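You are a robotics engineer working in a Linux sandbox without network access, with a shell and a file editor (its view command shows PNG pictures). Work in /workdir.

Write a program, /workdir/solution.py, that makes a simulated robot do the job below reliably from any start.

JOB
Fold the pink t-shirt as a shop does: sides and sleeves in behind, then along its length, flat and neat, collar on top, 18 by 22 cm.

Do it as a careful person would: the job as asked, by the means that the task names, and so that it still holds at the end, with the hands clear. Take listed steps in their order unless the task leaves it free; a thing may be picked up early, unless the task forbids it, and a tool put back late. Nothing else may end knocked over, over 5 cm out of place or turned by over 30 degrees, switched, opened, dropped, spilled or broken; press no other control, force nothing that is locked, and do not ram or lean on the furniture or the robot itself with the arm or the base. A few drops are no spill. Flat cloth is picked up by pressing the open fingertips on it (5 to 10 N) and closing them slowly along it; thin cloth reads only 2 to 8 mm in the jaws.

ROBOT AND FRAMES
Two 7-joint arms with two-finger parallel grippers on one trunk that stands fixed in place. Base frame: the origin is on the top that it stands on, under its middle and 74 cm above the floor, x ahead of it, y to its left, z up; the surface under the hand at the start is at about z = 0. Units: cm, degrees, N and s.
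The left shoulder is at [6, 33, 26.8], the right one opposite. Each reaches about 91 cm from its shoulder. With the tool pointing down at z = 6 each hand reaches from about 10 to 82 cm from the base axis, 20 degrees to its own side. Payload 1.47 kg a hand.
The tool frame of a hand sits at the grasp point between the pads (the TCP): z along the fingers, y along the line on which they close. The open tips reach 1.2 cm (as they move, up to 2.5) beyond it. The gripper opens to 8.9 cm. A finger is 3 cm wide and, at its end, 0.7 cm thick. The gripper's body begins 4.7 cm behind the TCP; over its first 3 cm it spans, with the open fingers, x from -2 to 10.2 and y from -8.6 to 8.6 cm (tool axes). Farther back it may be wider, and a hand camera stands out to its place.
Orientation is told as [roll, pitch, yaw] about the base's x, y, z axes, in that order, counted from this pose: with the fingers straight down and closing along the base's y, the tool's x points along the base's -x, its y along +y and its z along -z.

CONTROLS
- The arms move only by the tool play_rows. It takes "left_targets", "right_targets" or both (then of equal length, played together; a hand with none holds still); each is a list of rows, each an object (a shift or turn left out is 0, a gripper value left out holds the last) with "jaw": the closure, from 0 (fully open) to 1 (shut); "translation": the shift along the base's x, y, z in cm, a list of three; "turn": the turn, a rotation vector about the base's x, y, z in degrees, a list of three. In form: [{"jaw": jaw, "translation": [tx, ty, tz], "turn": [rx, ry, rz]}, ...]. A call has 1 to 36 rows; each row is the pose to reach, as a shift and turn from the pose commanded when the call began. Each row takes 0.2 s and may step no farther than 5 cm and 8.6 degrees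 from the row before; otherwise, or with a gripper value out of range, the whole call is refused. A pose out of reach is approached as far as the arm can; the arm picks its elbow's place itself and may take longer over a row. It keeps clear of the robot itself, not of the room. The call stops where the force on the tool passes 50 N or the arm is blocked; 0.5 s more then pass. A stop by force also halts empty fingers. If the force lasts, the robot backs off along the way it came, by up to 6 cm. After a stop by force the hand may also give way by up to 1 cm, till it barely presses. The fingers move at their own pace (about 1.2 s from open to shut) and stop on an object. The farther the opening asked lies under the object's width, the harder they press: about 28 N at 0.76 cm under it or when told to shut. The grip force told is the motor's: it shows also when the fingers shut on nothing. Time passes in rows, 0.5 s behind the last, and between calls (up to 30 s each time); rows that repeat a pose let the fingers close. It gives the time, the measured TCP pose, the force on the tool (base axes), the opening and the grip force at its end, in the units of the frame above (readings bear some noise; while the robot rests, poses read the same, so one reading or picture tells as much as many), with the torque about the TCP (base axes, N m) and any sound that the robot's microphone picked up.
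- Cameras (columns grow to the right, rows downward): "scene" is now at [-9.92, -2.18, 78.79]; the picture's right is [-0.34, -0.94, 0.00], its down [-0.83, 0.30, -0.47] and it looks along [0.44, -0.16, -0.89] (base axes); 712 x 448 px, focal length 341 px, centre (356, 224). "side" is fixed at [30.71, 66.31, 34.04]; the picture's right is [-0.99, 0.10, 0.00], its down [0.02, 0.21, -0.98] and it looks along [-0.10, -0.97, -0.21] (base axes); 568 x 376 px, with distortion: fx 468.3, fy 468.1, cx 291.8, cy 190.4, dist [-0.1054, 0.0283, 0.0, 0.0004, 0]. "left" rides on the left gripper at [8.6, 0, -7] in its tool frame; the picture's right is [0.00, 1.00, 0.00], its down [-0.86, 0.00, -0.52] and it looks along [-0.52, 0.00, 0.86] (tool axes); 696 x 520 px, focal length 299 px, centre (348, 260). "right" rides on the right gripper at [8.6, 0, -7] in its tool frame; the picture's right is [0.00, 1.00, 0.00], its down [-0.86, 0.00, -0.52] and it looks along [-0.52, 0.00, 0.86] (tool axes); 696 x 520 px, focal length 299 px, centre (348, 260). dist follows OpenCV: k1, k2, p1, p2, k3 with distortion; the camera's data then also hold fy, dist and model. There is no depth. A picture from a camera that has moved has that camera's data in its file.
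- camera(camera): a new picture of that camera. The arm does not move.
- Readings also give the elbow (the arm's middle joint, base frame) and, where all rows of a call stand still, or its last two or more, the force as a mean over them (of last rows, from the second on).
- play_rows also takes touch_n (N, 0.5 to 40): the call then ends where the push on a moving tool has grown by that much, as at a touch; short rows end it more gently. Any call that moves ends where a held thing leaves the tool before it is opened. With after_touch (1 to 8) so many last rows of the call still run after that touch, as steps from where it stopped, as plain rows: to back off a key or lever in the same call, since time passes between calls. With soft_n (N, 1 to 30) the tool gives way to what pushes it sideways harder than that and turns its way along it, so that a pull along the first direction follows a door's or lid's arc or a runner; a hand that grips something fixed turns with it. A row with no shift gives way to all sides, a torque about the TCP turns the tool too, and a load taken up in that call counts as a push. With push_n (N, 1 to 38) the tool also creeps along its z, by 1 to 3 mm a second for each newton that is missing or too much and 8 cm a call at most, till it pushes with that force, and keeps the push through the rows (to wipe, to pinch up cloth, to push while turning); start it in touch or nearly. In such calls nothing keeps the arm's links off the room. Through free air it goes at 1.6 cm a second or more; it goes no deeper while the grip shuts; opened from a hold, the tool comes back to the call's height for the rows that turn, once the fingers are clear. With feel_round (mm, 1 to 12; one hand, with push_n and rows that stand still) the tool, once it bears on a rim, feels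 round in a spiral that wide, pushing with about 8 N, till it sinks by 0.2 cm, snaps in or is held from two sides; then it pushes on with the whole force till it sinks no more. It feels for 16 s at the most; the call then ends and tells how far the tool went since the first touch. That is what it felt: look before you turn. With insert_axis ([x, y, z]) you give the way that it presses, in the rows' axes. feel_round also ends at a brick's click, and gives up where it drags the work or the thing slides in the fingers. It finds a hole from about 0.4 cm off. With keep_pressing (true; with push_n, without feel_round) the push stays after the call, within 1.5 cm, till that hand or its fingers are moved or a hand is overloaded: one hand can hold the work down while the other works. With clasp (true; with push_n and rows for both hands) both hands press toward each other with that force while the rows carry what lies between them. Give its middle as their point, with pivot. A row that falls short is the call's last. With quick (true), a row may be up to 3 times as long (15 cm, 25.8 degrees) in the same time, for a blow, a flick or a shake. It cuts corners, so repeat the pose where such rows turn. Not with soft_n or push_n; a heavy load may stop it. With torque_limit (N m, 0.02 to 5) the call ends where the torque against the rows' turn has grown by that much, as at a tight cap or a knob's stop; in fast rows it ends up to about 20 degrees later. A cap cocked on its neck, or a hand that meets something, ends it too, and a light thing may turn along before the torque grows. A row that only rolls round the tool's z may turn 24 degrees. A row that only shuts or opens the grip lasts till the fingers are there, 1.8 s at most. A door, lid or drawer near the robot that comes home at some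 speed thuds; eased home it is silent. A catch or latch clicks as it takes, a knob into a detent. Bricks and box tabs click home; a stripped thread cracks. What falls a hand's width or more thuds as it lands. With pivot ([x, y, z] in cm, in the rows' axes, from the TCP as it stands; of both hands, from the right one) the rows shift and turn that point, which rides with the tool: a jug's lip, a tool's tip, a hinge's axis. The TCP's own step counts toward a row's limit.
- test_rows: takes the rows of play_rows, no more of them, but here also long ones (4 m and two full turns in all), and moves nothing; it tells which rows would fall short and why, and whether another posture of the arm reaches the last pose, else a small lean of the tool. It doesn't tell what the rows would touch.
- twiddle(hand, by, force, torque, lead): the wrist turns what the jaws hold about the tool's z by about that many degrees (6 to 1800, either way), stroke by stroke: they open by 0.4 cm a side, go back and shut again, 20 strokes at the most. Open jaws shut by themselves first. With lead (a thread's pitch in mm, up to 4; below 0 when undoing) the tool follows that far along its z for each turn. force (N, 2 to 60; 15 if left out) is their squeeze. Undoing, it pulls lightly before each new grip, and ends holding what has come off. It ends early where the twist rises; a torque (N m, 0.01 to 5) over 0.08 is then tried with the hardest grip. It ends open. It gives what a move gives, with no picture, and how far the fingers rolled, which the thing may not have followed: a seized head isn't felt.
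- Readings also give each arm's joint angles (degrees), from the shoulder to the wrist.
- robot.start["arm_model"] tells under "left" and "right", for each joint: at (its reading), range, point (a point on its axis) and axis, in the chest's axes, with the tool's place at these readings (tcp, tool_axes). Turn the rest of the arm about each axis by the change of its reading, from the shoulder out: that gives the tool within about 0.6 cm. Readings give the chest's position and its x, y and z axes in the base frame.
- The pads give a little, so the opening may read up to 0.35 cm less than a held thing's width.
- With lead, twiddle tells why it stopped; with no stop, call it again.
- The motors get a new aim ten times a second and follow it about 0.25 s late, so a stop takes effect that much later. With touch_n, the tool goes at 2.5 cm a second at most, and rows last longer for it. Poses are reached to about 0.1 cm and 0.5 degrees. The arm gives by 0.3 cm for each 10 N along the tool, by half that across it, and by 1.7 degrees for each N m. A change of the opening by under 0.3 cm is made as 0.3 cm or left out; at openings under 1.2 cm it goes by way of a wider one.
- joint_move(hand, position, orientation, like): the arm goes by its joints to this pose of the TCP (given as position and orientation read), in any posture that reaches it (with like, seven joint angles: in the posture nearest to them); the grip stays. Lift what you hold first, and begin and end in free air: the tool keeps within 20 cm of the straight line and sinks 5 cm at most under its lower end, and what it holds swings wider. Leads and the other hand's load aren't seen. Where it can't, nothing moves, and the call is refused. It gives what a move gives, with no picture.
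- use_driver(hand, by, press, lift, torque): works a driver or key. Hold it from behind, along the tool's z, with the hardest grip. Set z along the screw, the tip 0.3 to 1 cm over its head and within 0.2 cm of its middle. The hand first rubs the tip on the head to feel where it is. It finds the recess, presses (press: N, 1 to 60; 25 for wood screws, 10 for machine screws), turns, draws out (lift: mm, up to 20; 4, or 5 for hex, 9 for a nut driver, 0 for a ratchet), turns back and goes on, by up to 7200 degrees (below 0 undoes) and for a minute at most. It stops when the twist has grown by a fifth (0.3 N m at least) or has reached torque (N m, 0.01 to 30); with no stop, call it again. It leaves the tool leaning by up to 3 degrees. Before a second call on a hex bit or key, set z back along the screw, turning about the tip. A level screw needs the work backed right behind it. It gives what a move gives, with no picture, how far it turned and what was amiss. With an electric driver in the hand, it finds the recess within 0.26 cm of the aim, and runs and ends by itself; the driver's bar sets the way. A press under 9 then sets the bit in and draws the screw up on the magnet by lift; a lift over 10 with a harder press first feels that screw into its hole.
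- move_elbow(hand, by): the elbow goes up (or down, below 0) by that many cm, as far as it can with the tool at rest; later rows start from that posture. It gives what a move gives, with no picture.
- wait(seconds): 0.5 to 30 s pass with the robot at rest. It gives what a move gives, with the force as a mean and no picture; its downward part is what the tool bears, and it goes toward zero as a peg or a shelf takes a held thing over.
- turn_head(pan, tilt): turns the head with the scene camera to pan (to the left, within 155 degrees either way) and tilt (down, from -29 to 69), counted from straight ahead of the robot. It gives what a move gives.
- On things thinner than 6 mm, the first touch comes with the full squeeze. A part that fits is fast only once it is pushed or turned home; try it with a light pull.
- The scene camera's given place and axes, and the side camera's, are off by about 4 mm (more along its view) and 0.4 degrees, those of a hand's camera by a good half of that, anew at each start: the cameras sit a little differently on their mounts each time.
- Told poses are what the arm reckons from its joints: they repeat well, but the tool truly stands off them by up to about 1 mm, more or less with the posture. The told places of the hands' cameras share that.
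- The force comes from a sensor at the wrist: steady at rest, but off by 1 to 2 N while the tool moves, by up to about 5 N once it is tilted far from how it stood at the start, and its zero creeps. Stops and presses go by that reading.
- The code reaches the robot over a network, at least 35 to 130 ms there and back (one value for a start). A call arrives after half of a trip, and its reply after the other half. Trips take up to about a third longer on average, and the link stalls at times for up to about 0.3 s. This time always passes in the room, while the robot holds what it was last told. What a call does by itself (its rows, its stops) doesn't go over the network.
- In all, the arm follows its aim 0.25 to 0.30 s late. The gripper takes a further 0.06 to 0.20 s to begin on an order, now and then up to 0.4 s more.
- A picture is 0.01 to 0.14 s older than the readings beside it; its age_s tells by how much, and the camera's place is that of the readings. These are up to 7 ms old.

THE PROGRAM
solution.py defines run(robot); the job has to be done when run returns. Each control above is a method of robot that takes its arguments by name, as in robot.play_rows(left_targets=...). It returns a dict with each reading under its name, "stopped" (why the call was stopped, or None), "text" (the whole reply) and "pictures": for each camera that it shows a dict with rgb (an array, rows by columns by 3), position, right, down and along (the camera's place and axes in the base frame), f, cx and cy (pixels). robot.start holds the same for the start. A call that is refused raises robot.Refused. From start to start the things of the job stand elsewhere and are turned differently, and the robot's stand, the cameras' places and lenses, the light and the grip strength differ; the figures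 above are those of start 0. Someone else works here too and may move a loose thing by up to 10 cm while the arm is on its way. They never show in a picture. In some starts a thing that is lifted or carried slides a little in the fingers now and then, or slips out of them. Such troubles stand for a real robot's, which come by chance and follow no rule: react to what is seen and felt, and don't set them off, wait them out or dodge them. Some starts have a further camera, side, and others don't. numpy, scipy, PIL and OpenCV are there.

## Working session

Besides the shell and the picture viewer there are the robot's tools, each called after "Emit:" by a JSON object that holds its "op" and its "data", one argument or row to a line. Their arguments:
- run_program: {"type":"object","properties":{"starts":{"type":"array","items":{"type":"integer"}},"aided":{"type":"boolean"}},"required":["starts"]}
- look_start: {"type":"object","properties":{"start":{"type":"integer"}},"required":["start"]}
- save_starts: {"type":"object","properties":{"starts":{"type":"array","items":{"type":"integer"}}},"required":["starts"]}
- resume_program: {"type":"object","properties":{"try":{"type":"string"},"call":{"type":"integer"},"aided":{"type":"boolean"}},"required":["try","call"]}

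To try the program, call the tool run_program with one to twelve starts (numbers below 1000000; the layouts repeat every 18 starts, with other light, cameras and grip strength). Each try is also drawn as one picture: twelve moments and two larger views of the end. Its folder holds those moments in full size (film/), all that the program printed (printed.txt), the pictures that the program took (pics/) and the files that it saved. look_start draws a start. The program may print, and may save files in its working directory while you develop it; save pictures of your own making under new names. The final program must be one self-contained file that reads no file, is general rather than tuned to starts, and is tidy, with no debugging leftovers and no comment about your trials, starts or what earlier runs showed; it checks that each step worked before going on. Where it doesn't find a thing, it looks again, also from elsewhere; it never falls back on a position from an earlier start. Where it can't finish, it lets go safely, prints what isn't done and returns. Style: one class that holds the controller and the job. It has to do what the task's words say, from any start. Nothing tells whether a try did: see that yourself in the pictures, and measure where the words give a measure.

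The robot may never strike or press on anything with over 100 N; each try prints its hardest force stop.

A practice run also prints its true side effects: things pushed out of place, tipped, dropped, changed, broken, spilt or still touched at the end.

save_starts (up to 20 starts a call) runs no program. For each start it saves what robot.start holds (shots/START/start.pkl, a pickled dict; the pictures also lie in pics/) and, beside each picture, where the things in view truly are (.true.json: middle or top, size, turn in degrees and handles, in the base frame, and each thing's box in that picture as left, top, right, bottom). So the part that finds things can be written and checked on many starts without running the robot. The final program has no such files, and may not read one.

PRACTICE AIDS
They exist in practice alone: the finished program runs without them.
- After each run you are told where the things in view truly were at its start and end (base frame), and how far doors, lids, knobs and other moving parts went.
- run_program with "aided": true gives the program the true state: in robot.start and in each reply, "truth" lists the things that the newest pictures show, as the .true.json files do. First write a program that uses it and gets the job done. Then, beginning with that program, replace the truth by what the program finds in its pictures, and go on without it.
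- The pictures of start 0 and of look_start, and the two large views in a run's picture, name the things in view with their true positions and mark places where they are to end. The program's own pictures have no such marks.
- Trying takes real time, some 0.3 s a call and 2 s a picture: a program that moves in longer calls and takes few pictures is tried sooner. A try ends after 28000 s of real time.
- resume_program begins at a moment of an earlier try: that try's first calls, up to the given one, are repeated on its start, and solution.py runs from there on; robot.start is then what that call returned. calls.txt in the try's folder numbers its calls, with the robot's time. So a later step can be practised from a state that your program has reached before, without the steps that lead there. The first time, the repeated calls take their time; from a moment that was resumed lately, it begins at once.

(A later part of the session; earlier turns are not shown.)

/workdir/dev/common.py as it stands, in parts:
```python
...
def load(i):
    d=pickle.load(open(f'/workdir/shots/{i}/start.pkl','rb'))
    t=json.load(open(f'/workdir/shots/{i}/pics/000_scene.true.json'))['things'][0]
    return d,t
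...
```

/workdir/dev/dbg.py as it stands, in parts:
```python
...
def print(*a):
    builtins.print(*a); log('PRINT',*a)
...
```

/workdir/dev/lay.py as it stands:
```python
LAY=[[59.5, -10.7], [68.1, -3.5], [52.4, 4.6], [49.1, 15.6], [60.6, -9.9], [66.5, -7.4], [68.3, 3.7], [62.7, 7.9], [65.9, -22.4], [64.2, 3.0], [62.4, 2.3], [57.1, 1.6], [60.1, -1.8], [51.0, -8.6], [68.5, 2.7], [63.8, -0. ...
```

```bash
cd /workdir; cat dev/core.py
```

```text
"""Fold a pink t-shirt as a shop does, with two arms.

The shirt lies on its front. It is slid square to the robot, both sides are folded
in over its back, the collar end is laid over onto the hem, and the packet is patted flat.

Units are cm, degrees and N. A pose is (fingertip point, rotation, opening).
The shirt's frame is (origin, angle): u runs from the middle of the hem to the collar,
v to the left.
"""
from contextlib import suppress

import cv2
import numpy as np
from scipy.optimize import minimize
from scipy.spatial.transform import Rotation

WIDTH, LENGTH = 18.0, 22.0
STRIP = WIDTH - 0.7  # the sides spread a little under the weight of the upper half
OVERHANG = 1.0  # of the collar's points beyond the hem, as carried

HANDS = ("left", "right")
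SIDE = {"left": 1, "right": -1}
OTHER = {"left": "right", "right": "left"}
SHOULDER = (6.0, 33.0)
OPEN = 8.88
EMPTY = 0.15  # jaws that read less hold no cloth
TIP = 2.45  # from the TCP to the end of the shut fingers
CAMERA = np.array([-8.6, 0.0, 7.0 + TIP])  # from the fingertips of an upright hand
X, Y, Z = np.eye(3)

HEM_PLACE = (20.0, 1.0)  # here both hands reach all of the shirt
WALL_ROOM = 5.5  # between the collar and the wall, for the grippers
VIEW_HEIGHT = 60.0
VIEW_REACH = ([40, -8], [46, 15])  # where the left hand's camera can be held that high
PINK = 0.18
TRIES = 4


class Trouble(Exception):
    """A step did not work out."""


class ShirtFolder:
    def __init__(self, robot):
        self.robot = robot
        self.mishaps = (Trouble, robot.Refused)
        self.state = robot.start
        self.aim = None
        self.bias = np.zeros(2)
        self.table_edge = None
        self.seen = None
        self.frame = None
        self.half_width = None
        self.length = None
        self.folded = []

    # Geometry

    @staticmethod
    def turn(axis, degrees):
        return Rotation.from_rotvec(np.asarray(axis, float) * degrees, degrees=True)

    def lean(self, toward, degrees):
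        """The turn that leans an upright hand's wrist toward a level direction."""
        return self.turn(np.cross(Z, toward), degrees)

    def spin(self, points, degrees):
        return np.asarray(points) @ self.turn(Z, -degrees).as_matrix()[:2, :2]

    def heading(self, u, v):
        return np.r_[self.spin([u, v], self.frame[1]), 0.0]

    def to_base(self, u, v, z=0.0):
        return np.r_[self.frame[0], z] + self.heading(u, v)

    def to_shirt(self, points):
        return self.spin(np.asarray(points)[..., :2] - self.frame[0], -self.frame[1])

    def shift_frame(self, u, v, degrees=0.0):
        self.frame = (self.to_base(u, v)[:2], self.frame[1] + degrees)

    @staticmethod
    def shifted(poses, shift):
        return {hand: (tip + shift, rotation, opening) for hand, (tip, rotation, opening) in poses.items()}

    @staticmethod
    def centroid(outline):
        m = cv2.moments(outline.astype(np.float32))
        return np.array([m["m10"], m["m01"]]) / m["m00"]

    @staticmethod
    def depths(outline, points):
        """How far each point lies inside an outline; below zero outside it."""
        polygon = outline[::6].astype(np.float32)
        return np.array([cv2.pointPolygonTest(polygon, tuple(point), True) for point in points.tolist()])

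    def match(self, outline, points, guess):
        """The shift and the turn about the origin that lay most of the points on an outline."""
        points = points[::len(points) // 120]

        def misfit(motion, reach):
            return np.minimum(self.depths(outline, self.spin(points, motion[2]) + motion[:2]) ** 2, reach ** 2).mean()

        for reach in (3.0, 0.6):
            simplex = guess + np.vstack([np.zeros(3), np.diag([1, 1, 3]) * reach / 2])
            guess = minimize(misfit, guess, args=(reach,), method="Nelder-Mead",
                             options={"initial_simplex": simplex, "xatol": 0.02, "fatol": 1e-3}).x
        return guess[:2], guess[2]

    @staticmethod
    def border(points, axis, sign, low, high):
        """The outermost coordinate along an axis, every half centimetre across it."""
        places, values = [], []
        for place in np.arange(low, high + 0.01, 0.5):
            near = points[np.abs(points[:, 1 - axis] - place) < 0.25]
            if len(near):
                outermost = near[np.argmax(sign * near[:, axis])]
                places.append(outermost[1 - axis])
                values.append(outermost[axis])
        if len(places) < max(2, high - low):
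            raise Trouble("an edge of the shirt is not where it should be")
        return np.array(places), np.array(values)

    def border_line(self, axis, sign, low, high):
        """An edge of the shirt as a straight line in its frame."""
        return np.poly1d(np.polyfit(*self.border(self.to_shirt(self.seen), axis, sign, low, high), 1))

    # Motion

    def rotation(self, hand):
        return Rotation.from_euler("xyz", self.state[hand + "_orientation"], degrees=True)

    def tip(self, hand):
        return np.array(self.state[hand + "_position"]) - self.rotation(hand).apply(TIP * Z)

    def holds(self, hand):
        return self.state[hand + "_finger_gap"] > EMPTY

    def send(self, rows, **options):
        targets = {hand + "_targets": rows[hand] for hand in rows}
        self.state = self.robot.play_rows(**targets, **options)

    def row(self, hand, pose):
        tip, rotation, opening = pose
        shift = tip + rotation.apply(TIP * Z) - self.state[hand + "_position"]
        turn = (rotation * self.rotation(hand).inv()).as_rotvec(degrees=True)
        row = {"translation": shift.tolist(), "turn": turn.tolist()}
        if opening is not None:
            row["jaw"] = float(np.clip(1 - opening / OPEN, 0, 1))
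        return row

    def move(self, *goals, step=4.4, **options):
        """Lead the fingertips through the goals, each a pose by hand, in even rows."""
        last = {hand: (self.tip(hand), self.rotation(hand)) for hand in goals[0]}
        path = []
        for goal in goals:
            shifts = {h: goal[h][0] - last[h][0] for h in last}
            turns = {h: (goal[h][1] * last[h][1].inv()).as_rotvec(degrees=True) for h in last}
            count = max(max(np.linalg.norm(shifts[h]) / step, np.linalg.norm(turns[h]) / 8) for h in last)
            count = max(1, int(np.ceil(count)))
            for share in np.arange(1, count + 1) / count:
                path.append({h: (last[h][0] + share * shifts[h], self.turn(turns[h], share) * last[h][1], goal[h][2])
                             for h in last})
            last = goal
        for first in range(0, len(path), 36):
            part = path[first:first + 36]
            self.send({h: [self.row(h, poses[h]) for poses in part] for h in last}, **options)
            for hand, (tip, rotation, _) in part[-1].items():
                astray = np.degrees((rotation * self.rotation(hand).inv()).magnitude())
                if np.linalg.norm(tip - self.tip(hand)) > 1.2 or astray > 5:
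                    raise Trouble(f"a hand fell short ({self.state['stopped'] or 'out of reach'})")

    def travel(self, hand, tip, rotation):
        """Go a long way by the joints, into a posture with the elbow up and clear of the walls."""
        place = tip + rotation.apply(TIP * Z)
        angles = rotation.as_euler("xyz", degrees=True)
        inward = np.degrees(np.arctan2(SHOULDER[1] - SIDE[hand] * place[1], place[0] - SHOULDER[0]))
        like = [inward, 0, 0, 130, 0, 60, inward + SIDE[hand] * (angles[2] % 360 - 180)]
        self.state = self.robot.joint_move(hand=hand, position=place.tolist(), orientation=angles.tolist(),
                                           like=np.clip(like, -170, 170).tolist())
        if np.linalg.norm(tip - self.tip(hand)) > 1.2:
            raise Trouble(f"the {hand} arm fell short ({self.state['stopped']})")

    def rest(self, hand):
        tip = np.array([34.0, 34.0 * SIDE[hand], 25.0])
        if np.linalg.norm(tip - self.tip(hand)) > 1.2:
            self.travel(hand, tip, self.turn(Z, 180))

    def withdraw(self):
        """Raise the hands off the table and take them to the sides, the farther one first."""
        low = [hand for hand in HANDS if self.tip(hand)[2] < 10]
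        if low:
            lifted = {h: np.maximum(self.tip(h), [-np.inf, -np.inf, 5.5]) for h in low}
            clear = {h: np.maximum(self.tip(h), [18, -np.inf, 11]) + SIDE[h] * Y for h in low}
            self.move(*[{h: (tips[h], self.rotation(h), None) for h in low} for tips in (lifted, clear)])
        for hand in sorted(HANDS, key=lambda h: -self.tip(h)[0]):
            self.rest(hand)

    def let_go(self):
        """Open the fingers that hold cloth and withdraw."""
        shut = [hand for hand in HANDS if self.state[hand + "_finger_gap"] < 1.0]
        if shut:
            self.move({h: (self.tip(h), self.rotation(h), 4.0) for h in shut})
        self.withdraw()

    # Seeing

    @staticmethod
    def tints(picture):
        """How pink and how wooden each pixel is."""
        red, green, blue = cv2.split(cv2.GaussianBlur(picture["rgb"].astype(np.float32), (0, 0), 0.8))
        total = red + green + blue + 15
        return (red + blue - 2 * green) / total, (green - blue) / total

    @staticmethod
    def ground(picture, pixels, height):
        """Where the rays of these pixels meet a level plane."""
        across = (np.asarray(pixels, float) - [picture["cx"], picture["cy"]]) / picture["f"]
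        rays = picture["along"] + across @ np.array([picture["right"], picture["down"]])
        reach = (height - picture["position"][2]) / np.minimum(rays[:, 2:], -1e-3)
        return (picture["position"] + reach * rays)[:, :2]

    @staticmethod
    def sample(picture, image, points):
        """The image's values at these points of the table, NaN outside the picture."""
        rays = np.concatenate([points, np.zeros_like(points[..., :1])], -1) - picture["position"]
        scale = picture["f"] / np.maximum(rays @ picture["along"], 1e-3)
        columns = picture["cx"] + scale * (rays @ picture["right"])
        rows = picture["cy"] + scale * (rays @ picture["down"])
        return cv2.remap(image, columns.astype(np.float32), rows.astype(np.float32), cv2.INTER_LINEAR,
                         borderValue=float("nan"))

    def picture(self, camera):
        picture = dict(self.robot.camera(camera=camera)["pictures"][camera])
        for key in ("position", "right", "down", "along"):
            picture[key] = np.asarray(picture[key], float)
        return picture

    def outline(self, picture, height):
        """The outline of the largest pink patch, on a level plane, or None."""
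        zoom = 3
        pink = cv2.resize(self.tints(picture)[0], None, fx=zoom, fy=zoom, interpolation=cv2.INTER_CUBIC)
        mask = cv2.morphologyEx((pink > PINK).astype(np.uint8), cv2.MORPH_OPEN, np.ones((3, 3)))
        contours = cv2.findContours(mask, cv2.RETR_EXTERNAL, cv2.CHAIN_APPROX_NONE)[0]
        if not contours:
            return None
        pixels = (max(contours, key=cv2.contourArea)[:, 0] + 0.5) / zoom - 0.5
        outline = self.ground(picture, pixels, height)
        return outline if 100 < cv2.contourArea(outline.astype(np.float32)) < 3000 else None

    def locate(self):
        """Find the shirt with the head camera and aim the overhead view at it."""
        for pan, tilt in ((0, 58), (30, 58), (-30, 58), (0, 40), (0, 69)):
            self.state = self.robot.turn_head(pan=pan, tilt=tilt)
            outline = self.outline(self.picture("scene"), 0.3)
            if outline is not None:
                self.aim = np.clip(self.centroid(outline), *VIEW_REACH)
                return
        raise Trouble("the shirt is not to be seen")

    def overhead(self, height, yaw=180):
        """A picture from above with the left hand's camera, and the outline in it."""
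        rotation = self.turn(Z, yaw) * self.turn(Y, 17)
        for _ in range(2):
            tip = np.r_[self.aim, VIEW_HEIGHT] - rotation.apply(CAMERA)
            self.travel("left", tip, rotation)
            self.move({"left": (tip, rotation, OPEN)})
            picture = self.picture("left")
            outline = self.outline(picture, height)
            if outline is not None:
                return picture, outline
            self.rest("left")
            self.locate()
        raise Trouble("the shirt is not to be seen from above")

    def calibrate(self):
        """The camera's error turns with the hand, so two views a quarter turn apart tell it."""
        turned = self.overhead(0.3, 90)[1]
        picture, outline = self.overhead(0.3)
        shift, degrees = self.match(outline - self.aim, turned - self.aim, np.zeros(3))
        if np.linalg.norm(shift) > 1.5 or abs(degrees) > 1.0:
            raise Trouble("two views of the shirt do not agree")
        self.bias = (shift + self.spin(shift, -90)) / 2
        self.seen = outline - self.bias
        self.find_table_edge(picture)

    def find_table_edge(self, picture):
        """The far edge of the table, where the wall begins; as far as the picture shows, if none is in it."""
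        xs = np.arange(self.centroid(self.seen)[0], 90, 0.2)
        grid = np.stack(np.meshgrid(xs, self.aim[1] + np.arange(-36.0, 36.0), indexing="ij"), -1)
        pink, wood = (self.sample(picture, tint, grid + self.bias) for tint in self.tints(picture))
        shown = np.isfinite(wood).mean(1) > 0.8
        profile = np.nanmedian(np.where(pink < 0.08, wood, np.nan)[shown], 1)
        beyond = np.flatnonzero(profile < np.median(profile[:50]) - 0.035)
        self.table_edge = xs[shown][beyond[0] if len(beyond) else -1]

    def survey(self, height=0.5):
        """Take the hands away and see the shirt's outline from above."""
        if min(self.tip(hand)[2] for hand in HANDS) < 20:
            self.withdraw()
        self.seen = self.overhead(height)[1] - self.bias

    def moved(self, thickness):
        """Whether the hand cameras show the shirt away from its last outline."""
        corner = self.seen.min(0) - 20
        canvas = np.zeros((900, 900), np.uint8)
        cv2.fillPoly(canvas, [np.int32((self.seen - corner) * 8)], 1)
        to_cloth, to_table = (cv2.distanceTransform(mask, cv2.DIST_L2, 5) for mask in (1 - canvas, canvas))
        outside = (to_cloth - to_table) / 8
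        for hand in HANDS:
            picture = self.picture(hand)
            rows, columns = picture["rgb"].shape[:2]
            pixels = np.mgrid[2:columns:4, 2:int(0.56 * rows):4].reshape(2, -1).T  # above the fingers
            pink, wood = (tint[pixels[:, 1], pixels[:, 0]] for tint in self.tints(picture))
            low, high = (self.ground(picture, pixels, z) for z in (0.0, thickness))
            near = np.linalg.norm(low - picture["position"][:2], axis=1) < 1.3 * picture["position"][2]
            low, high = (outside[tuple(np.clip(np.int32((p - corner) * 8), 0, 899).T[::-1])] for p in (low, high))
            wrong = ((pink > 0.28) & (np.minimum(low, high) > 1.0)) | ((pink < 0.08) & (wood > 0.04) & (low < -1.0))
< truncated lines 320-368 >
...le("a sleeve does not lie open")
        upper, lower = sleeve[np.argmax(sleeve @ [0.25, 1])], sleeve[np.argmax(sleeve @ [-1, 0.25])]
        return upper * [1, side], (lower - upper) * [1, side] / np.linalg.norm(lower - upper)

    def shoulders(self):
        """How far the collar is turned, its top in the middle of the strip, and the strip's upper corners."""
        points = self.to_shirt(self.seen)
        left, right = (points[np.argmax(points @ [1, 0.25 * side])] for side in (1, -1))
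        askew = np.degrees(np.arctan2(right[0] - left[0], left[1] - right[1]))
        corners = {h: points[np.argmax(points @ self.spin([1, SIDE[h]], askew))] for h in HANDS}
        top = [self.spin(left, -askew)[0], self.spin(corners["left"] + corners["right"], -askew)[1] / 2]
        return askew, self.spin(top, askew), corners

    def follow_hem(self):
        """If the hand cameras show that the lower half has been drawn along, set the frame by the hem's corners."""
        corners = []
        for hand in HANDS:
            outline = self.outline(self.picture(hand), 0.8)
            if outline is None:
                return
            points = self.to_shirt(outline)
            corners.append(points[np.argmax(points @ [-1, SIDE[hand]])])
        middle, across = np.mean(corners, 0), corners[0] - corners[1]
        if abs(np.linalg.norm(across) - STRIP) < 2.5 and np.linalg.norm(middle) > 0.8:
            self.shift_frame(*middle, np.degrees(np.arctan2(-across[0], across[1])))

    # Handling

    def approach(self, poses, thickness):
        """Bring the fingertips just over the shirt and see that it still lies as it did."""
        self.rest("left")
        for hand in sorted(poses, key=lambda h: poses[h][0][0]):
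            self.travel(hand, poses[hand][0] + [0, 3 * SIDE[hand], 12], poses[hand][1])
        self.move(self.shifted(poses, (thickness + 2.5) * Z))
        if self.moved(thickness):
            raise Trouble("the shirt has been moved")

    def press(self, poses, force, rows=4):
        self.move(self.shifted(poses, 0.3 * Z), step=2.0)
        self.send({hand: [{}] * rows for hand in poses}, push_n=force)

    def slide(self, shift, degrees):
        """Press on the shirt with both hands, and shift it and turn it about its middle."""
        middle, angle = self.to_base(self.length / 2, 0)[:2], self.frame[1]
        reach = STRIP / 2 - 2 if self.folded else self.half_width - 4.5

        def poses(share, heights):
            about = self.turn(Z, (angle if self.folded else -degrees / 2) + degrees * share)
            return {h: (np.r_[middle + share * shift, heights[h]] + about.apply(SIDE[h] * reach * Y),
                        about * self.turn(Z, -90 * SIDE[h]), OPEN) for h in HANDS}

        start = poses(0, dict.fromkeys(HANDS, -0.7 if self.folded else -1.0))
        self.approach(start, 2.0 if self.folded else 0.6)
        self.press(start, 4)
        heights = {hand: self.tip(hand)[2] for hand in HANDS}
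        self.move(*[poses(share, heights) for share in (0.25, 0.5, 0.75, 1)], step=1.6, push_n=4)
        self.frame = (middle + shift, angle + degrees)
        self.shift_frame(-self.length / 2, 0)

    def pinch(self, grips, thickness, force):
        """Pinch up cloth. A grip is the inner pad's place, the way to the outer pad, the rotation and the opening.

        The hand follows the outer finger's travel by half, so the inner finger stays put and the shirt with it.
        """
        poses = {h: (place + outward * opening / 2, rotation, opening)
                 for h, (place, outward, rotation, opening) in grips.items()}
        self.approach(poses, thickness)
        self.press(poses, force)
        rows = {}
        for hand, (_, outward, _, opening) in grips.items():
            rows[hand] = [{"jaw": float(1 - gap / OPEN), "translation": (outward * (max(gap, 0.4) - opening) / 2).tolist()}
                          for gap in np.r_[np.linspace(opening, 1.25, 4)[1:], 0, 0]]
        self.send(rows, push_n=force)

    def follow(self, arc, start, end):
        """Lead the hands along part of an arc, an empty one above it; gives how far they came before a slip."""
        shares = np.linspace(start, end, int(np.ceil(abs(end - start) * 16)) + 1)
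        held = {hand: self.holds(hand) for hand in HANDS}
        goals = [{h: (tip + (0 if held[h] else 4) * Z, rotation, None) for h, (tip, rotation, _) in arc(share).items()}
                 for share in shares]
        try:
            self.move(*(goals[1:] or goals))
        except Trouble:
            if all(self.holds(hand) == held[hand] for hand in HANDS):
                raise
        return shares[np.argmin([sum(np.linalg.norm(goal[h][0] - self.tip(h)) for h in HANDS) for goal in goals])]

    def carry(self, arc, start, end):
        """Carry the cloth along part of an arc. After a slip, the other hand goes on if past the top, else back."""
        share = self.follow(arc, start, end)
        holding = [hand for hand in HANDS if self.holds(hand)]
        if len(holding) == len(HANDS):
            return
        if holding and share > 0.5:
            self.follow(arc, share, end)
            return
        for hand in holding:
            self.follow(arc, share, 0.04)
            outward = np.clip(arc(0)[hand][0] - arc(1)[hand][0], -4.5, 4.5) * Y
            poses = self.shifted({hand: arc(0.04)[hand]}, outward / 3)
            self.move(poses)
            self.lay_down(poses, {hand: 5.0}, {hand: outward})
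        raise Trouble("the cloth is not in the fingers")

    def lay_down(self, poses, openings, strokes):
        """Open the fingers and stroke the pinched edge out flat."""
        self.move({h: (tip, rotation, openings[h]) for h, (tip, rotation, _) in poses.items()})
        self.move({h: (tip + strokes[h], rotation, None) for h, (tip, rotation, _) in poses.items()}, step=1.5)

    # The job

    def find(self):
        """Find the open shirt and measure it."""
        for spare in reversed(range(TRIES)):
            try:
                for hand in HANDS:
                    self.rest(hand)
                self.locate()
                self.calibrate()
                self.measure()
                return
            except self.mishaps as trouble:
                if not spare:
                    raise
                print(f"Looking again: {trouble}.")

    def square_up(self):
        """Slide the shirt in front of the robot, with room for the hands at the wall."""
        hem = min(HEM_PLACE[0], self.table_edge - WALL_ROOM - self.length)
        goal = np.array([hem + self.length / 2, HEM_PLACE[1]])
        slack = 2.0 if self.folded else 1.0
        for _ in range(2 * TRIES):
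            shift = goal - self.to_base(self.length / 2, 0)[:2]
            if shift[0] > -1.0 and np.linalg.norm(shift) < 1.2 * slack and abs(self.frame[1]) < 2.5 * slack:
                return
            shape = self.to_shirt(self.seen)
            self.slide(shift, np.clip(-self.frame[1], -45, 45))
            self.aim = goal + [1, 0]
            if not self.track(shape):
                raise Trouble("the shirt has wrinkled")
        raise Trouble("the shirt does not follow the hands")

    def fold_line(self, side):
        """Where to fold a side, as v(u): the second fold makes up for the first one's error."""
        if not self.folded:
            return np.poly1d([side * STRIP / 2])
        ends = np.array([0.0, self.length])
        errors = self.border_line(1, -side, 2, self.length - 5)(ends) + side * STRIP / 2
        return np.poly1d(np.polyfit(ends, side * STRIP / 2 + np.clip(errors, -1.5, 1.5), 1))

    def fold_side(self, near):
        """Fold one side in over the back: the near hand takes the cuff, the far one the side seam at the hem.

        Both stop short of the mirrored place, since the bend and the pinch use up cloth.
        """
        side, far = SIDE[near], OTHER[near]
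        self.align(*([side] if self.folded else [1, -1]))
        line = self.fold_line(side)
        corner, along_cuff = self.cuff(side)
        edges = {far: np.array([3.5, self.border_line(1, side, 2, 8)(3.5)]), near: corner + 3.5 * along_cuff}
        outward = {far: np.array([0.0, side]), near: side * np.array([along_cuff[1], -along_cuff[0]])}
        openings, insets = {far: 3.0, near: 2.4}, {far: 0.9, near: 0.6}
        spots = {h: edges[h] - (openings[h] + insets[h]) * outward[h] for h in HANDS}
        slants = {h: side * np.degrees(np.arcsin(-outward[h][0])) for h in HANDS}
        short = {far: np.array([0.0, 1.25 * side]), near: np.array([1.1, 2.95 * side])}
        heights = {far: 1.8, near: 2.35 if self.folded else 2.0}

        def arc(share):
            poses = {}
            for hand, spot in spots.items():
                radius = abs(spot[1] - line(spot[0]))
                way = 2 * side * radius * np.array([line[1], -1]) + short[hand]
                u, v = spot + way * (1 - np.cos(np.pi * share)) / 2
                z = 0.25 + 0.69 * radius * np.sin(np.pi * share) + (heights[hand] - 0.25) * share
                yaw = self.frame[1] + 180 + slants[hand] * (1 - 2 * share)
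                poses[hand] = (self.to_base(u, v, z), self.turn(Z, yaw), None)
            return poses

        grips = {h: (tip, self.heading(*outward[h]), rotation, openings[h]) for h, (tip, rotation, _) in arc(0).items()}
        self.pinch(grips, 1.6 if self.folded else 0.6, 9)
        self.carry(arc, 0, 0.16)
        self.carry(arc, 0.16, 1)
        strokes = {h: 6 * self.heading(*outward[h] * [1, -1]) - 0.25 * Z for h in HANDS}
        self.lay_down(arc(1), {far: 5.0, near: 3.2}, strokes)

        u, v = self.to_shirt(self.seen).T
        if not self.track(np.c_[u, side * np.minimum(side * v, side * line(u))]):
            raise Trouble(f"the {near} side is not folded in")
        self.folded.append(side)

    def fold_length(self):
        """Take the shirt by both shoulders and roll the collar end over onto the hem.

        The way is low, so that the sleeves cannot fall out, but not so low that it drags the lower half.
        It ends with a small step back, which lays the back of the neck out flat.
        """
        self.align(1, -1)
        points = self.to_shirt(self.seen)
        askew, top, corners = self.shoulders()
        slant, opening, height = 35.0, 3.4, 2.4
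        outward, spots, ends = {}, {}, {}
        for hand, side in SIDE.items():
            outward[hand] = self.spin([1, 0], askew + side * slant)
            along = self.spin(outward[hand], side * 90)
            middle = corners[hand] @ along - 0.8
            edge = (points @ outward[hand])[np.abs(points @ along - middle) < 1.5].max()
            spots[hand] = middle * along + (edge + 0.4 - opening) * outward[hand]
            ends[hand] = self.spin(spots[hand] - top, -askew) * [-1, 1] + [-OVERHANG, 0.2 * side]
        splay = np.clip(4 * (12 - np.linalg.norm(spots["left"] - spots["right"])), 0, 8)  # keeps the wrists apart

        def facing(hand, share):
            return self.turn(Z, self.frame[1] + askew * (1 - share) + SIDE[hand] * (slant * (1 - 2 * share) - 90))

        def arc(share):
            poses = {}
            for hand, spot in spots.items():
                way = ends[hand] - spot
                u, v = spot + way * (1 - np.cos(np.pi * share)) / 2
                u -= np.interp(share, [0.7, 0.945, 1], [0, 1.3, 0])
                z = 0.4 + 0.21 * abs(way[0]) * abs(np.sin(np.pi * share)) ** 0.6 + (height - 0.4) * share
                rotation = self.lean(self.heading(0, SIDE[hand]), 6 + splay) * facing(hand, share)
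                poses[hand] = (self.to_base(u, v, z), rotation, None)
            return poses

        grips = {}
        for hand, side in SIDE.items():
            way = self.heading(*outward[hand])
            rotation = self.lean(self.heading(0, side), splay) * self.lean(way, 5) * facing(hand, 0)
            grips[hand] = (self.to_base(*spots[hand], 0.4), way, rotation, opening)
        self.pinch(grips, 2.0, 8)
        self.carry(arc, 0, 0.1)
        self.carry(arc, 0.1, 0.78)
        self.follow_hem()
        self.carry(arc, 0.78, 1)
        reach = np.clip(self.frame[0][0] - 9.5, 3, 6.5)  # short of the robot's mast
        strokes = {h: self.heading(*self.spin([-reach, 0], -25 * SIDE[h])) - 0.2 * Z for h in HANDS}
        self.lay_down(arc(1), dict.fromkeys(HANDS, 5.0), strokes)

    def pat(self):
        """Press the shoulders, the sides and the fold flat."""
        for u in (2.8, LENGTH / 2, LENGTH - 3):
            poses = {h: (self.to_base(u, SIDE[h] * 6.6, 1.5), self.turn(Z, self.frame[1] - 90 * SIDE[h]), 1.5)
                     for h in HANDS}
            lifted = {h: (self.tip(h) * [1, 1, 0] + 5.5 * Z, self.rotation(h), None) for h in HANDS}
            self.move(lifted, self.shifted(poses, 4 * Z))
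            self.press(poses, 8, rows=5)

    def inspect(self):
        """Measure the packet from above, and leave the hands clear of it."""
        self.survey(1.2)
        self.rest("left")
        points = self.seen.astype(np.float32)
        width, length = sorted(cv2.minAreaRect(points)[1])
        fill = cv2.contourArea(points) / (width * length)
        print(f"The packet measures {width:.1f} by {length:.1f} cm and fills {fill:.0%} of that rectangle.")
        if abs(width - WIDTH) > 2 or abs(length - LENGTH) > 2 or fill < 0.85:
            raise Trouble("the packet is out of shape")

    def attempt(self, fold, *arguments):
        """Do a fold; after a mishap, let go, see how the shirt lies and try again."""
        shape = self.to_shirt(self.seen)
        for spare in reversed(range(TRIES)):
            try:
                self.square_up()
                fold(*arguments)
                return
            except self.mishaps as trouble:
                if not spare:
                    raise
                self.let_go()
                self.locate()
                if not self.track(shape):
                    raise
                print(f"Trying again: {trouble}.")

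    def run(self):
        steps = [
            ("finding the shirt", self.find),
            ("the left side's fold", lambda: self.attempt(self.fold_side, "left")),
            ("the right side's fold", lambda: self.attempt(self.fold_side, "right")),
            ("the fold along the length", lambda: self.attempt(self.fold_length)),
            ("patting it flat", self.pat),
            ("a neat packet of the right size", self.inspect),
        ]
        for index, (_, step) in enumerate(steps):
            try:
                step()
            except self.mishaps as trouble:
                print(f"Stopped: {trouble}. Not done: {', '.join(name for name, _ in steps[index:])}.")
                with suppress(*self.mishaps):
                    self.let_go()
                return
        print("The shirt is folded.")


def run(robot):
    ShirtFolder(robot).run()
```

```bash
cd /workdir; cat dev/paths.py; cat dev/kin.py; cat dev/build.sh; cat dev/e11.py; cat dev/dbg.py; ls runs | tail -30
```

```text
import sys,glob,pickle,numpy as np
sys.path.insert(0,'/workdir/dev')
from kin import fk
from scipy.spatial.transform import Rotation as R
REST=np.array([-2,-40,0,144,0,76,-2.])
BOX=np.array([[x,y,z] for x in (-2,10.2) for y in (-8.6,8.6) for z in (-4.7,-7.7)]+[[0,0,2.5]])
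def ext(h,q):
    p,A,pts=fk(h,q); hand=p+BOX@A.T
    return hand,pts[3],pts[5]
def path(h,q0,q1):
    H,E,W=zip(*[ext(h,q0+(q1-q0)*t) for t in np.linspace(0,1,30)]); H=np.vstack(H); E=np.array(E); W=np.array(W)
    sg=1 if h=='left' else -1
    return dict(xmax=max(H[:,0].max(),W[:,0].max()+5),zmin=H[:,2].min(),out=(sg*H[:,1]).max(),inn=(sg*H[:,1]).min(),eout=(sg*E[:,1]).max())
def retract(h,q,goal):
    p0,A0,_=fk(h,q)
    for t in np.linspace(0,1,20)[1:]:
        tgt=p0+(goal-p0)*t
        for _ in range(2):
            def e(q):
                p,A,_=fk(h,q); return np.r_[p-tgt,20*R.from_matrix(A@A0.T).as_rotvec()]
            e0=e(q); J=np.array([(e(q+d*.01)-e0)/.01 for d in np.eye(7)]).T
            q=q-np.linalg.pinv(J)@e0
    return q
if __name__=='__main__':
  rows=[]
  for d in sorted(glob.glob('/workdir/shots/*/start.pkl'),key=lambda d:int(d.split('/')[-2])):
    s=pickle.load(open(d,'rb')); n=int(d.split('/')[-2])
    for h in ('left','right'):
        q=np.array(s[h+'_joint angles'],float); p=np.array(s[h+'_position'])
        a=path(h,q,REST)
        q2=retract(h,q,np.array([min(p[0],34),p[1],max(p[2],32)])); b=path(h,q2,REST)
        rows.append((n,h,p,q,a,b,s[h+'_elbow']))
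  for key,sg in (('xmax',-1),('zmin',1),('out',-1),('inn',1),('eout',-1)):
    for k in (4,5):
        print(key,'direct' if k==4 else 'retracted',[(r[0],r[1][0],round(r[k][key])) for r in sorted(rows,key=lambda r:sg*r[k][key])[:7]])
  for r in rows:
    if abs(r[3][2])>70 or r[2][0]>50: print(r[0],r[0]%18,r[1],r[2],r[3].round(),r[6])
import pickle,numpy as np
from scipy.spatial.transform import Rotation as R
from scipy.optimize import least_squares
d=pickle.load(open('/workdir/shots/3/start.pkl','rb'))
def fk(h,q):
    m=d['arm_model'][h]; Rt=np.eye(3); t=np.zeros(3); pts=[]
    for at,p,a,qi in zip(m['at'],m['point'],m['axis'],q):
        r=R.from_rotvec(np.array(a)*np.radians(qi-at)).as_matrix(); p=np.array(p)
        pts.append(Rt@p+t+[0,0,26.8]); t=t+Rt@(p-r@p); Rt=Rt@r
    return Rt@np.array(m['tcp'])+t+[0,0,26.8],Rt@np.array(m['tool_axes']).T,pts
if __name__=='__main__':
    print(d['arm_model']['right']['range'])
    for h in ('left','right'):
        p,A,pts=fk(h,[40,-20,0,140,0,55,40+30]); print(h,p.round(1),A.round(2).tolist())
    for z in (2,7,12,20,25):
        out=[]
        for dist in (22,24,26,28,32,36,45,60):
            f=lambda x:np.r_[fk('right',[0,x[0],0,x[1],0,x[2],0])[0][[0,2]]-[6+dist,z+2.45],30*fk('right',[0,x[0],0,x[1],0,x[2],0])[1][0,2]]
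            x=least_squares(f,[-10,130,60]).x; e=fk('right',[0,x[0],0,x[1],0,x[2],0])[2][3]
            out.append(f'{dist}:{e[0]-6:.0f}({x[0]:.0f},{x[1]:.0f},{x[2]:.0f})')
        print(z,*out)
#!/bin/bash
cd /workdir; cat dev/core.py dev/lay.py dev/dbg.py dev/$1.py > solution.py; python3 -c "import ast;ast.parse(open('solution.py').read())"; date
def run(robot):
    s=Dev(robot); log('  * nominal'); s.run()


import time,builtins,inspect as _insp
_log=open('log.txt','a')
def log(*a,**k):
    builtins.print(*a,**k,file=_log); _log.flush()
def print(*a):
    builtins.print(*a); log('PRINT',*a)
class Dev(ShirtFolder):
    def __init__(s,robot):
        super().__init__(robot); s.t0=time.time(); s.truth=(robot.start.get('truth') or [None])[0]; s.n=0
    def note(s,*a):
        with np.printoptions(precision=1,suppress=True): log('  *',*[round(float(x),2) if isinstance(x,(float,np.floating)) else x for x in a])
    def line(s,tag,hands):
        st=s.state
        log(f"[{tag}] t={st['clock']} {st['stopped'] or ''}",end='')
        for h in hands:
            with np.printoptions(suppress=True): log(' |',h[0],np.round(s.tip(h),1),'Fz',st[h+'_ft_force'][2],'gap',st[h+'_finger_gap'],'e',round(st[h+'_elbow'][1]),'j',np.round(st[h+'_joint angles']).astype(int).tolist(),end='')
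        log()
        extra=[l for l in st['text'].split('\n') if 'out of reach' in l or l.startswith(('sound','note'))]
        if extra: log('    >>',extra)
    def send(s,rows,**o):
        super().send(rows,**o)
        s.line([f.function for f in _insp.stack()[1:6] if f.function not in ('move','send','<module>')][0],rows)
    def travel(s,hand,*a):
        try: super().travel(hand,*a)
        finally: s.line('travel',[hand])
    def shots(s,*cams):
        for c in cams:
            try: r=s.robot.camera(camera=c)
            except s.robot.Refused: pass
    def picture(s,camera):
        r=s.robot.camera(camera=camera)
        if r.get('truth'): s.truth=r['truth'][0]
        p=dict(r['pictures'][camera])
        for key in ("position", "right", "down", "along"): p[key]=np.asarray(p[key],float)
        s.last=p
        return p
    def tell(s):
        t=s.truth
        if t: s.note('truth',np.round(s.to_shirt(np.array(t['own_corners'])),1).tolist(),np.round(s.to_shirt(np.array(t['neck'])),1),'z',[c[2] for c in t['own_corners']],t['neck'][2],t['top_z'],t['lies_open'])
    def profile(s,hi=42):
        p=s.to_shirt(s.seen)
        for sd in (1,-1):
            u,v=s.border(p,1,sd,1,hi); s.note('side',sd,np.interp(np.arange(1,hi+1,4),u,v))
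    def layout(s):
        return int(np.argmin(np.linalg.norm(np.array(LAY)-s.truth['neck'][:2],axis=1)))
    def keep(s,name,w=14):
        p=s.last; c=s.to_base(0,0); um=48 if name<'x' else 26; sc=12
        u=np.arange(um,-4,-1/sc); v=np.arange(w,-w,-1/sc); V,U=np.meshgrid(v,u)
        G=c[:2]+U[...,None]*s.heading(1,0)[:2]+V[...,None]*s.heading(0,1)[:2]+s.bias
        q=dict(p); q['position']=p['position']-[0,0,1.0 if name<'x' else 1.5]
        im=np.nan_to_num(s.sample(q,p['rgb'].astype('f4'),G)).clip(0,255).astype('u1')[:,:,::-1].copy()
        for vv in (-9,9):
            for y in range(0,im.shape[0],12): cv2.line(im,((w-vv)*sc,y),((w-vv)*sc,y+2),(255,255,0))
        for uu in (0,22):
            for x in range(0,im.shape[1],12): cv2.line(im,(x,(um-uu)*sc),(x+2,(um-uu)*sc),(255,255,0))
        cv2.imwrite(f'top_{name}.png',im)
    def measure(s):
        super().measure(); s.note('open',s.frame[0],s.frame[1],s.half_width,s.length,'bias',s.bias,'edge',s.table_edge); s.tell()
    def track(s,shape):
        r=super().track(shape); p=s.to_shirt(s.seen); s.n+=1
        s.note('track',r,max(np.abs(s.depths(a, b[::10])).max() for a, b in ((p, shape), (shape, p))),s.frame[0],s.frame[1]); s.keep(f't{s.n}',28); return r
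    def fold_side(s,near,*a):
        name='b' if s.folded else 'a'
        try: super().fold_side(near,*a)
        finally: s.keep(name)
        fr=s.frame; s.align(*([1,-1] if name=='b' else [-SIDE[near]])); s.tell(); s.profile(); p=s.to_shirt(s.seen); s.note('frame',fr[0]-s.frame[0],fr[1]-s.frame[1]); s.frame=fr
        if name=='b': s.note('tops',*[p[np.argmax(p@[1,k])] for k in (1.5,.2,-.2,-1.5)])
    def inspect(s):
        try: super().inspect()
        finally: s.keep('z'); s.tell(); s.shots('side')
024_start166
024_start167
024_start168
024_start169
024_start170
024_start171
025_start2001
025_start2002
025_start2003
025_start2004
025_start2005
025_start2006
025_start2007
025_start2008
025_start2009
025_start2010
025_start2011
025_start2012
026_start2013
026_start2014
026_start2015
026_start2016
026_start2017
026_start2018
026_start2019
026_start2020
026_start2021
026_start2022
026_start2023
026_start2024
```

```bash
cd /workdir; sed -n 316,372p dev/core.py; cat runs/026_start2019/calls.txt | head -12; head -20 runs/026_start2019/printed.txt; head -8 runs/026_start2019/log.txt; ls runs/026_start2019/film runs/026_start2019
```

```text
            near = np.linalg.norm(low - picture["position"][:2], axis=1) < 1.3 * picture["position"][2]
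            low, high = (outside[tuple(np.clip(np.int32((p - corner) * 8), 0, 899).T[::-1])] for p in (low, high))
            wrong = ((pink > 0.28) & (np.minimum(low, high) > 1.0)) | ((pink < 0.08) & (wood > 0.04) & (low < -1.0))
            if (wrong & near).sum() > 40:
                return True
        return False

    # Measuring

    def align(self, *sides):
        """Set the frame by the hem and by the lower half of one open side, or of both sides."""
        lines = [self.border_line(1, side, 2, 0.45 * self.length) - side * self.half_width for side in sides]
        middle = (lines[0] + lines[-1]) / 2
        self.shift_frame(0, middle(0), np.degrees(middle[1]))
        self.shift_frame(self.border_line(0, -1, -6, 6)(0), 0)

    def measure(self):
        """Find the frame and the size of the open shirt, whose outline is symmetric."""
        centre = self.centroid(self.seen)
        probes = self.seen[::len(self.seen) // 80] - centre

        def asymmetry(angle):
            return np.abs(self.depths(self.seen, centre + self.spin(probes * [1, -1], 2 * angle))).mean()

        self.frame = (centre, min(np.arange(-90.0, 90.0), key=asymmetry))
        points = self.to_shirt(self.seen)
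        if points[np.argmax(np.abs(points[:, 1])), 0] < 0:
            self.shift_frame(0, 0, -180 if self.frame[1] > 0 else 180)
        self.shift_frame(self.to_shirt(self.seen)[:, 0].min(), 0)
        self.length = self.to_shirt(self.seen)[:, 0].max()
        left, right = (self.border_line(1, side, 2, 0.45 * self.length) for side in (1, -1))
        self.half_width = (left - right)(0.25 * self.length) / 2
        self.align(1, -1)
        self.length = self.to_shirt(self.seen)[:, 0].max()
        if asymmetry(self.frame[1]) > 0.6:
            raise Trouble("the shirt does not lie open")

    def track(self, shape):
        """Survey the shirt and carry the frame along; tells whether it still has this outline."""
        self.survey()
        guess = self.centroid(self.to_shirt(self.seen)) - self.centroid(shape)
        shift, degrees = self.match(self.to_shirt(self.seen), shape, np.r_[guess, 0])
        self.shift_frame(*shift, degrees)
        points = self.to_shirt(self.seen)
        return max(np.abs(self.depths(a, b[::10])).max() for a, b in ((points, shape), (shape, points))) < 3.5

    def cuff(self, side):
        """The upper end of a sleeve's cuff, and the way from there to its lower end."""
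        points = self.to_shirt(self.seen) * [1, side]
        sleeve = points[points[:, 1] > self.half_width + 1.5]
        if len(sleeve) < 50:
            raise Trouble("a sleeve does not lie open")
        upper, lower = sleeve[np.argmax(sleeve @ [0.25, 1])], sleeve[np.argmax(sleeve @ [-1, 0.25])]
        return upper * [1, side], (lower - upper) * [1, side] / np.linalg.norm(lower - upper)

    def shoulders(self):
        """How far the collar is turned, its top in the middle of the strip, and the strip's upper corners."""
1 2.9 s joint_move
2 5.3 s joint_move
3 8.9 s joint_move
4 10.3 s turn_head
5 10.3 s camera
6 12.3 s joint_move
7 13.1 s play_rows
8 13.2 s camera
9 16.1 s joint_move
10 16.9 s play_rows
11 16.9 s camera
12 19.0 s joint_move
Looking again: the left arm fell short (stopped (left hand): the arm was blocked; the commanded pose is now the measured one).
The packet measures 18.3 by 21.7 cm and fills 92% of that rectangle.
The shirt is folded.
  * nominal
[travel] t=2.9 stopped (left hand): the arm was blocked; the commanded pose is now the measured one | l [51.4 36.1 16.5] Fz -0.1 gap 8.88 e 17 j [58, 46, -83, 100, 38, 92, 79]
PRINT Looking again: the left arm fell short (stopped (left hand): the arm was blocked; the commanded pose is now the measured one).
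[travel] t=5.3  | l [34. 34. 25.] Fz 0.0 gap 8.88 e 32 j [-2, -40, 0, 144, 0, 76, -2]
[travel] t=8.9  | r [ 34. -34.  25.] Fz -0.2 gap 8.88 e -33 j [-2, -40, 0, 144, 0, 76, -2]
[travel] t=12.3  | l [40.  12.1 48.5] Fz -0.3 gap 8.88 e 37 j [54, -16, -25, 88, 8, 98, -59]
[overhead] t=13.1  | l [40.  12.1 48.4] Fz -0.4 gap 8.88 e 37 j [54, -16, -25, 88, 8, 98, -59]
[travel] t=16.1  | l [34.6  6.7 48.4] Fz -0.2 gap 8.88 e 35 j [33, -20, 13, 94, -8, 94, 45]
runs/026_start2019:
calls.txt
film
film.png
log.txt
pics
printed.txt
solution.py
top_a.png
top_b.png
top_t1.png
top_t2.png
top_t3.png
top_z.png

runs/026_start2019/film:
00_0s.png
01_10s.png
02_28s.png
03_40s.png
04_52s.png
05_65s.png
06_84s.png
07_96s.png
08_108s.png
09_124s.png
10_145s.png
11_159s.png
```

```bash
cd /workdir; python3 dev/paths.py; ls shots | tr '\n' ' '; python3 -c "
import pickle
d=pickle.load(open('/workdir/shots/3/start.pkl','rb'))
print(d['arm_model']['left']['range'],d['arm_model']['right']['range'])"
```

```text
xmax direct [(3016, 'l', 61), (3099, 'r', 58), (3009, 'r', 58), (3049, 'l', 57), (3037, 'r', 57), (2001, 'r', 57), (3048, 'l', 56)]
xmax retracted [(3027, 'r', 50), (3099, 'r', 50), (2001, 'r', 50), (3, 'r', 50), (3063, 'r', 50), (3009, 'r', 50), (3153, 'r', 50)]
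zmin direct [(2019, 'l', 8), (3032, 'l', 19), (12, 'r', 21), (3030, 'l', 21), (3016, 'l', 21), (11, 'l', 21), (10, 'l', 21)]
zmin retracted [(2019, 'l', 5), (0, 'r', 25), (1, 'r', 25), (2, 'r', 25), (3, 'r', 25), (4, 'r', 25), (5, 'r', 25)]
out direct [(3117, 'l', 56), (2019, 'l', 56), (3063, 'l', 56), (3009, 'l', 54), (2001, 'l', 53), (3081, 'l', 53), (3045, 'l', 52)]
out retracted [(2019, 'l', 59), (3117, 'l', 57), (3063, 'l', 56), (3009, 'l', 55), (2001, 'l', 54), (3081, 'l', 54), (3045, 'l', 52)]
inn direct [(3027, 'r', -9), (3099, 'r', -8), (2001, 'r', -7), (3, 'r', -6), (3063, 'r', -5), (3009, 'r', -5), (3153, 'r', -5)]
inn retracted [(3027, 'r', -9), (3099, 'r', -8), (2001, 'r', -7), (3, 'r', -6), (3063, 'r', -5), (3009, 'r', -5), (3153, 'r', -5)]
eout direct [(8, 'r', 54), (1, 'r', 53), (3049, 'l', 52), (3015, 'r', 52), (9, 'r', 51), (3048, 'l', 51), (3062, 'l', 51)]
eout retracted [(3049, 'l', 57), (3015, 'r', 56), (1, 'r', 55), (3048, 'l', 55), (9, 'r', 55), (15, 'r', 54), (3037, 'r', 54)]
2001 3 right [50.78 -1.64 30.88] [  15.   15.   23.   87.   -6.   80. -141.] [17.09, -27.82, 54.01]
2019 3 left [52.6  40.07 23.31] [  64.   65. -107.  111.   60.   96.  128.] [21.59, 11.89, 40.79]
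3009 3 right [53.16 -3.49 31.29] [   7.   18.   31.   83.   -9.   82. -142.] [18.79, -28.79, 53.29]
3015 9 right [ 51.35 -32.91  26.18] [  96.  -43.  -74.  113.  -42.   83. -147.] [13.01, -51.4, 49.09]
3016 10 left [58.91 31.   23.62] [ 118.  -36.  -99.  100.  -37.   77. -153.] [19.1, 46.31, 50.0]
3037 13 right [ 54.87 -29.96  24.29] [ 107.  -34.  -88.  109.  -35.   76. -151.] [15.79, -47.0, 51.21]
3048 6 left [53.5  33.19 24.92] [ 100.  -40.  -81.  110.  -40.   80. -150.] [14.3, 50.0, 49.8]
3049 7 left [55.29 33.23 24.37] [ 106.  -46.  -83.  107.  -46.   83. -147.] [16.61, 51.2, 47.8]
3099 3 right [53.37 -0.5  28.36] [  13.   21.   28.   82.  -10.   78. -139.] [20.11, -27.31, 52.4]
0 1 10 11 12 13 14 15 16 17 2 2001 2019 3 3006 3007 3008 3009 3010 3011 3012 3013 3014 3015 3016 3017 3018 3019 3022 3024 3026 3027 3030 3031 3032 3035 3037 3040 3044 3045 3048 3049 3053 3062 3063 3071 3080 3081 3089 3099 3117 3135 3153 3171 4 5 6 7 8 9 [[-175.0, 175.0], [-116.0, 118.0], [-175.0, 175.0], [-3.0, 181.0], [-175.0, 175.0], [-95.0, 178.0], [-175.0, 175.0]] [[-175.0, 175.0], [-116.0, 118.0], [-175.0, 175.0], [-3.0, 181.0], [-175.0, 175.0], [-95.0, 178.0], [-175.0, 175.0]]
```

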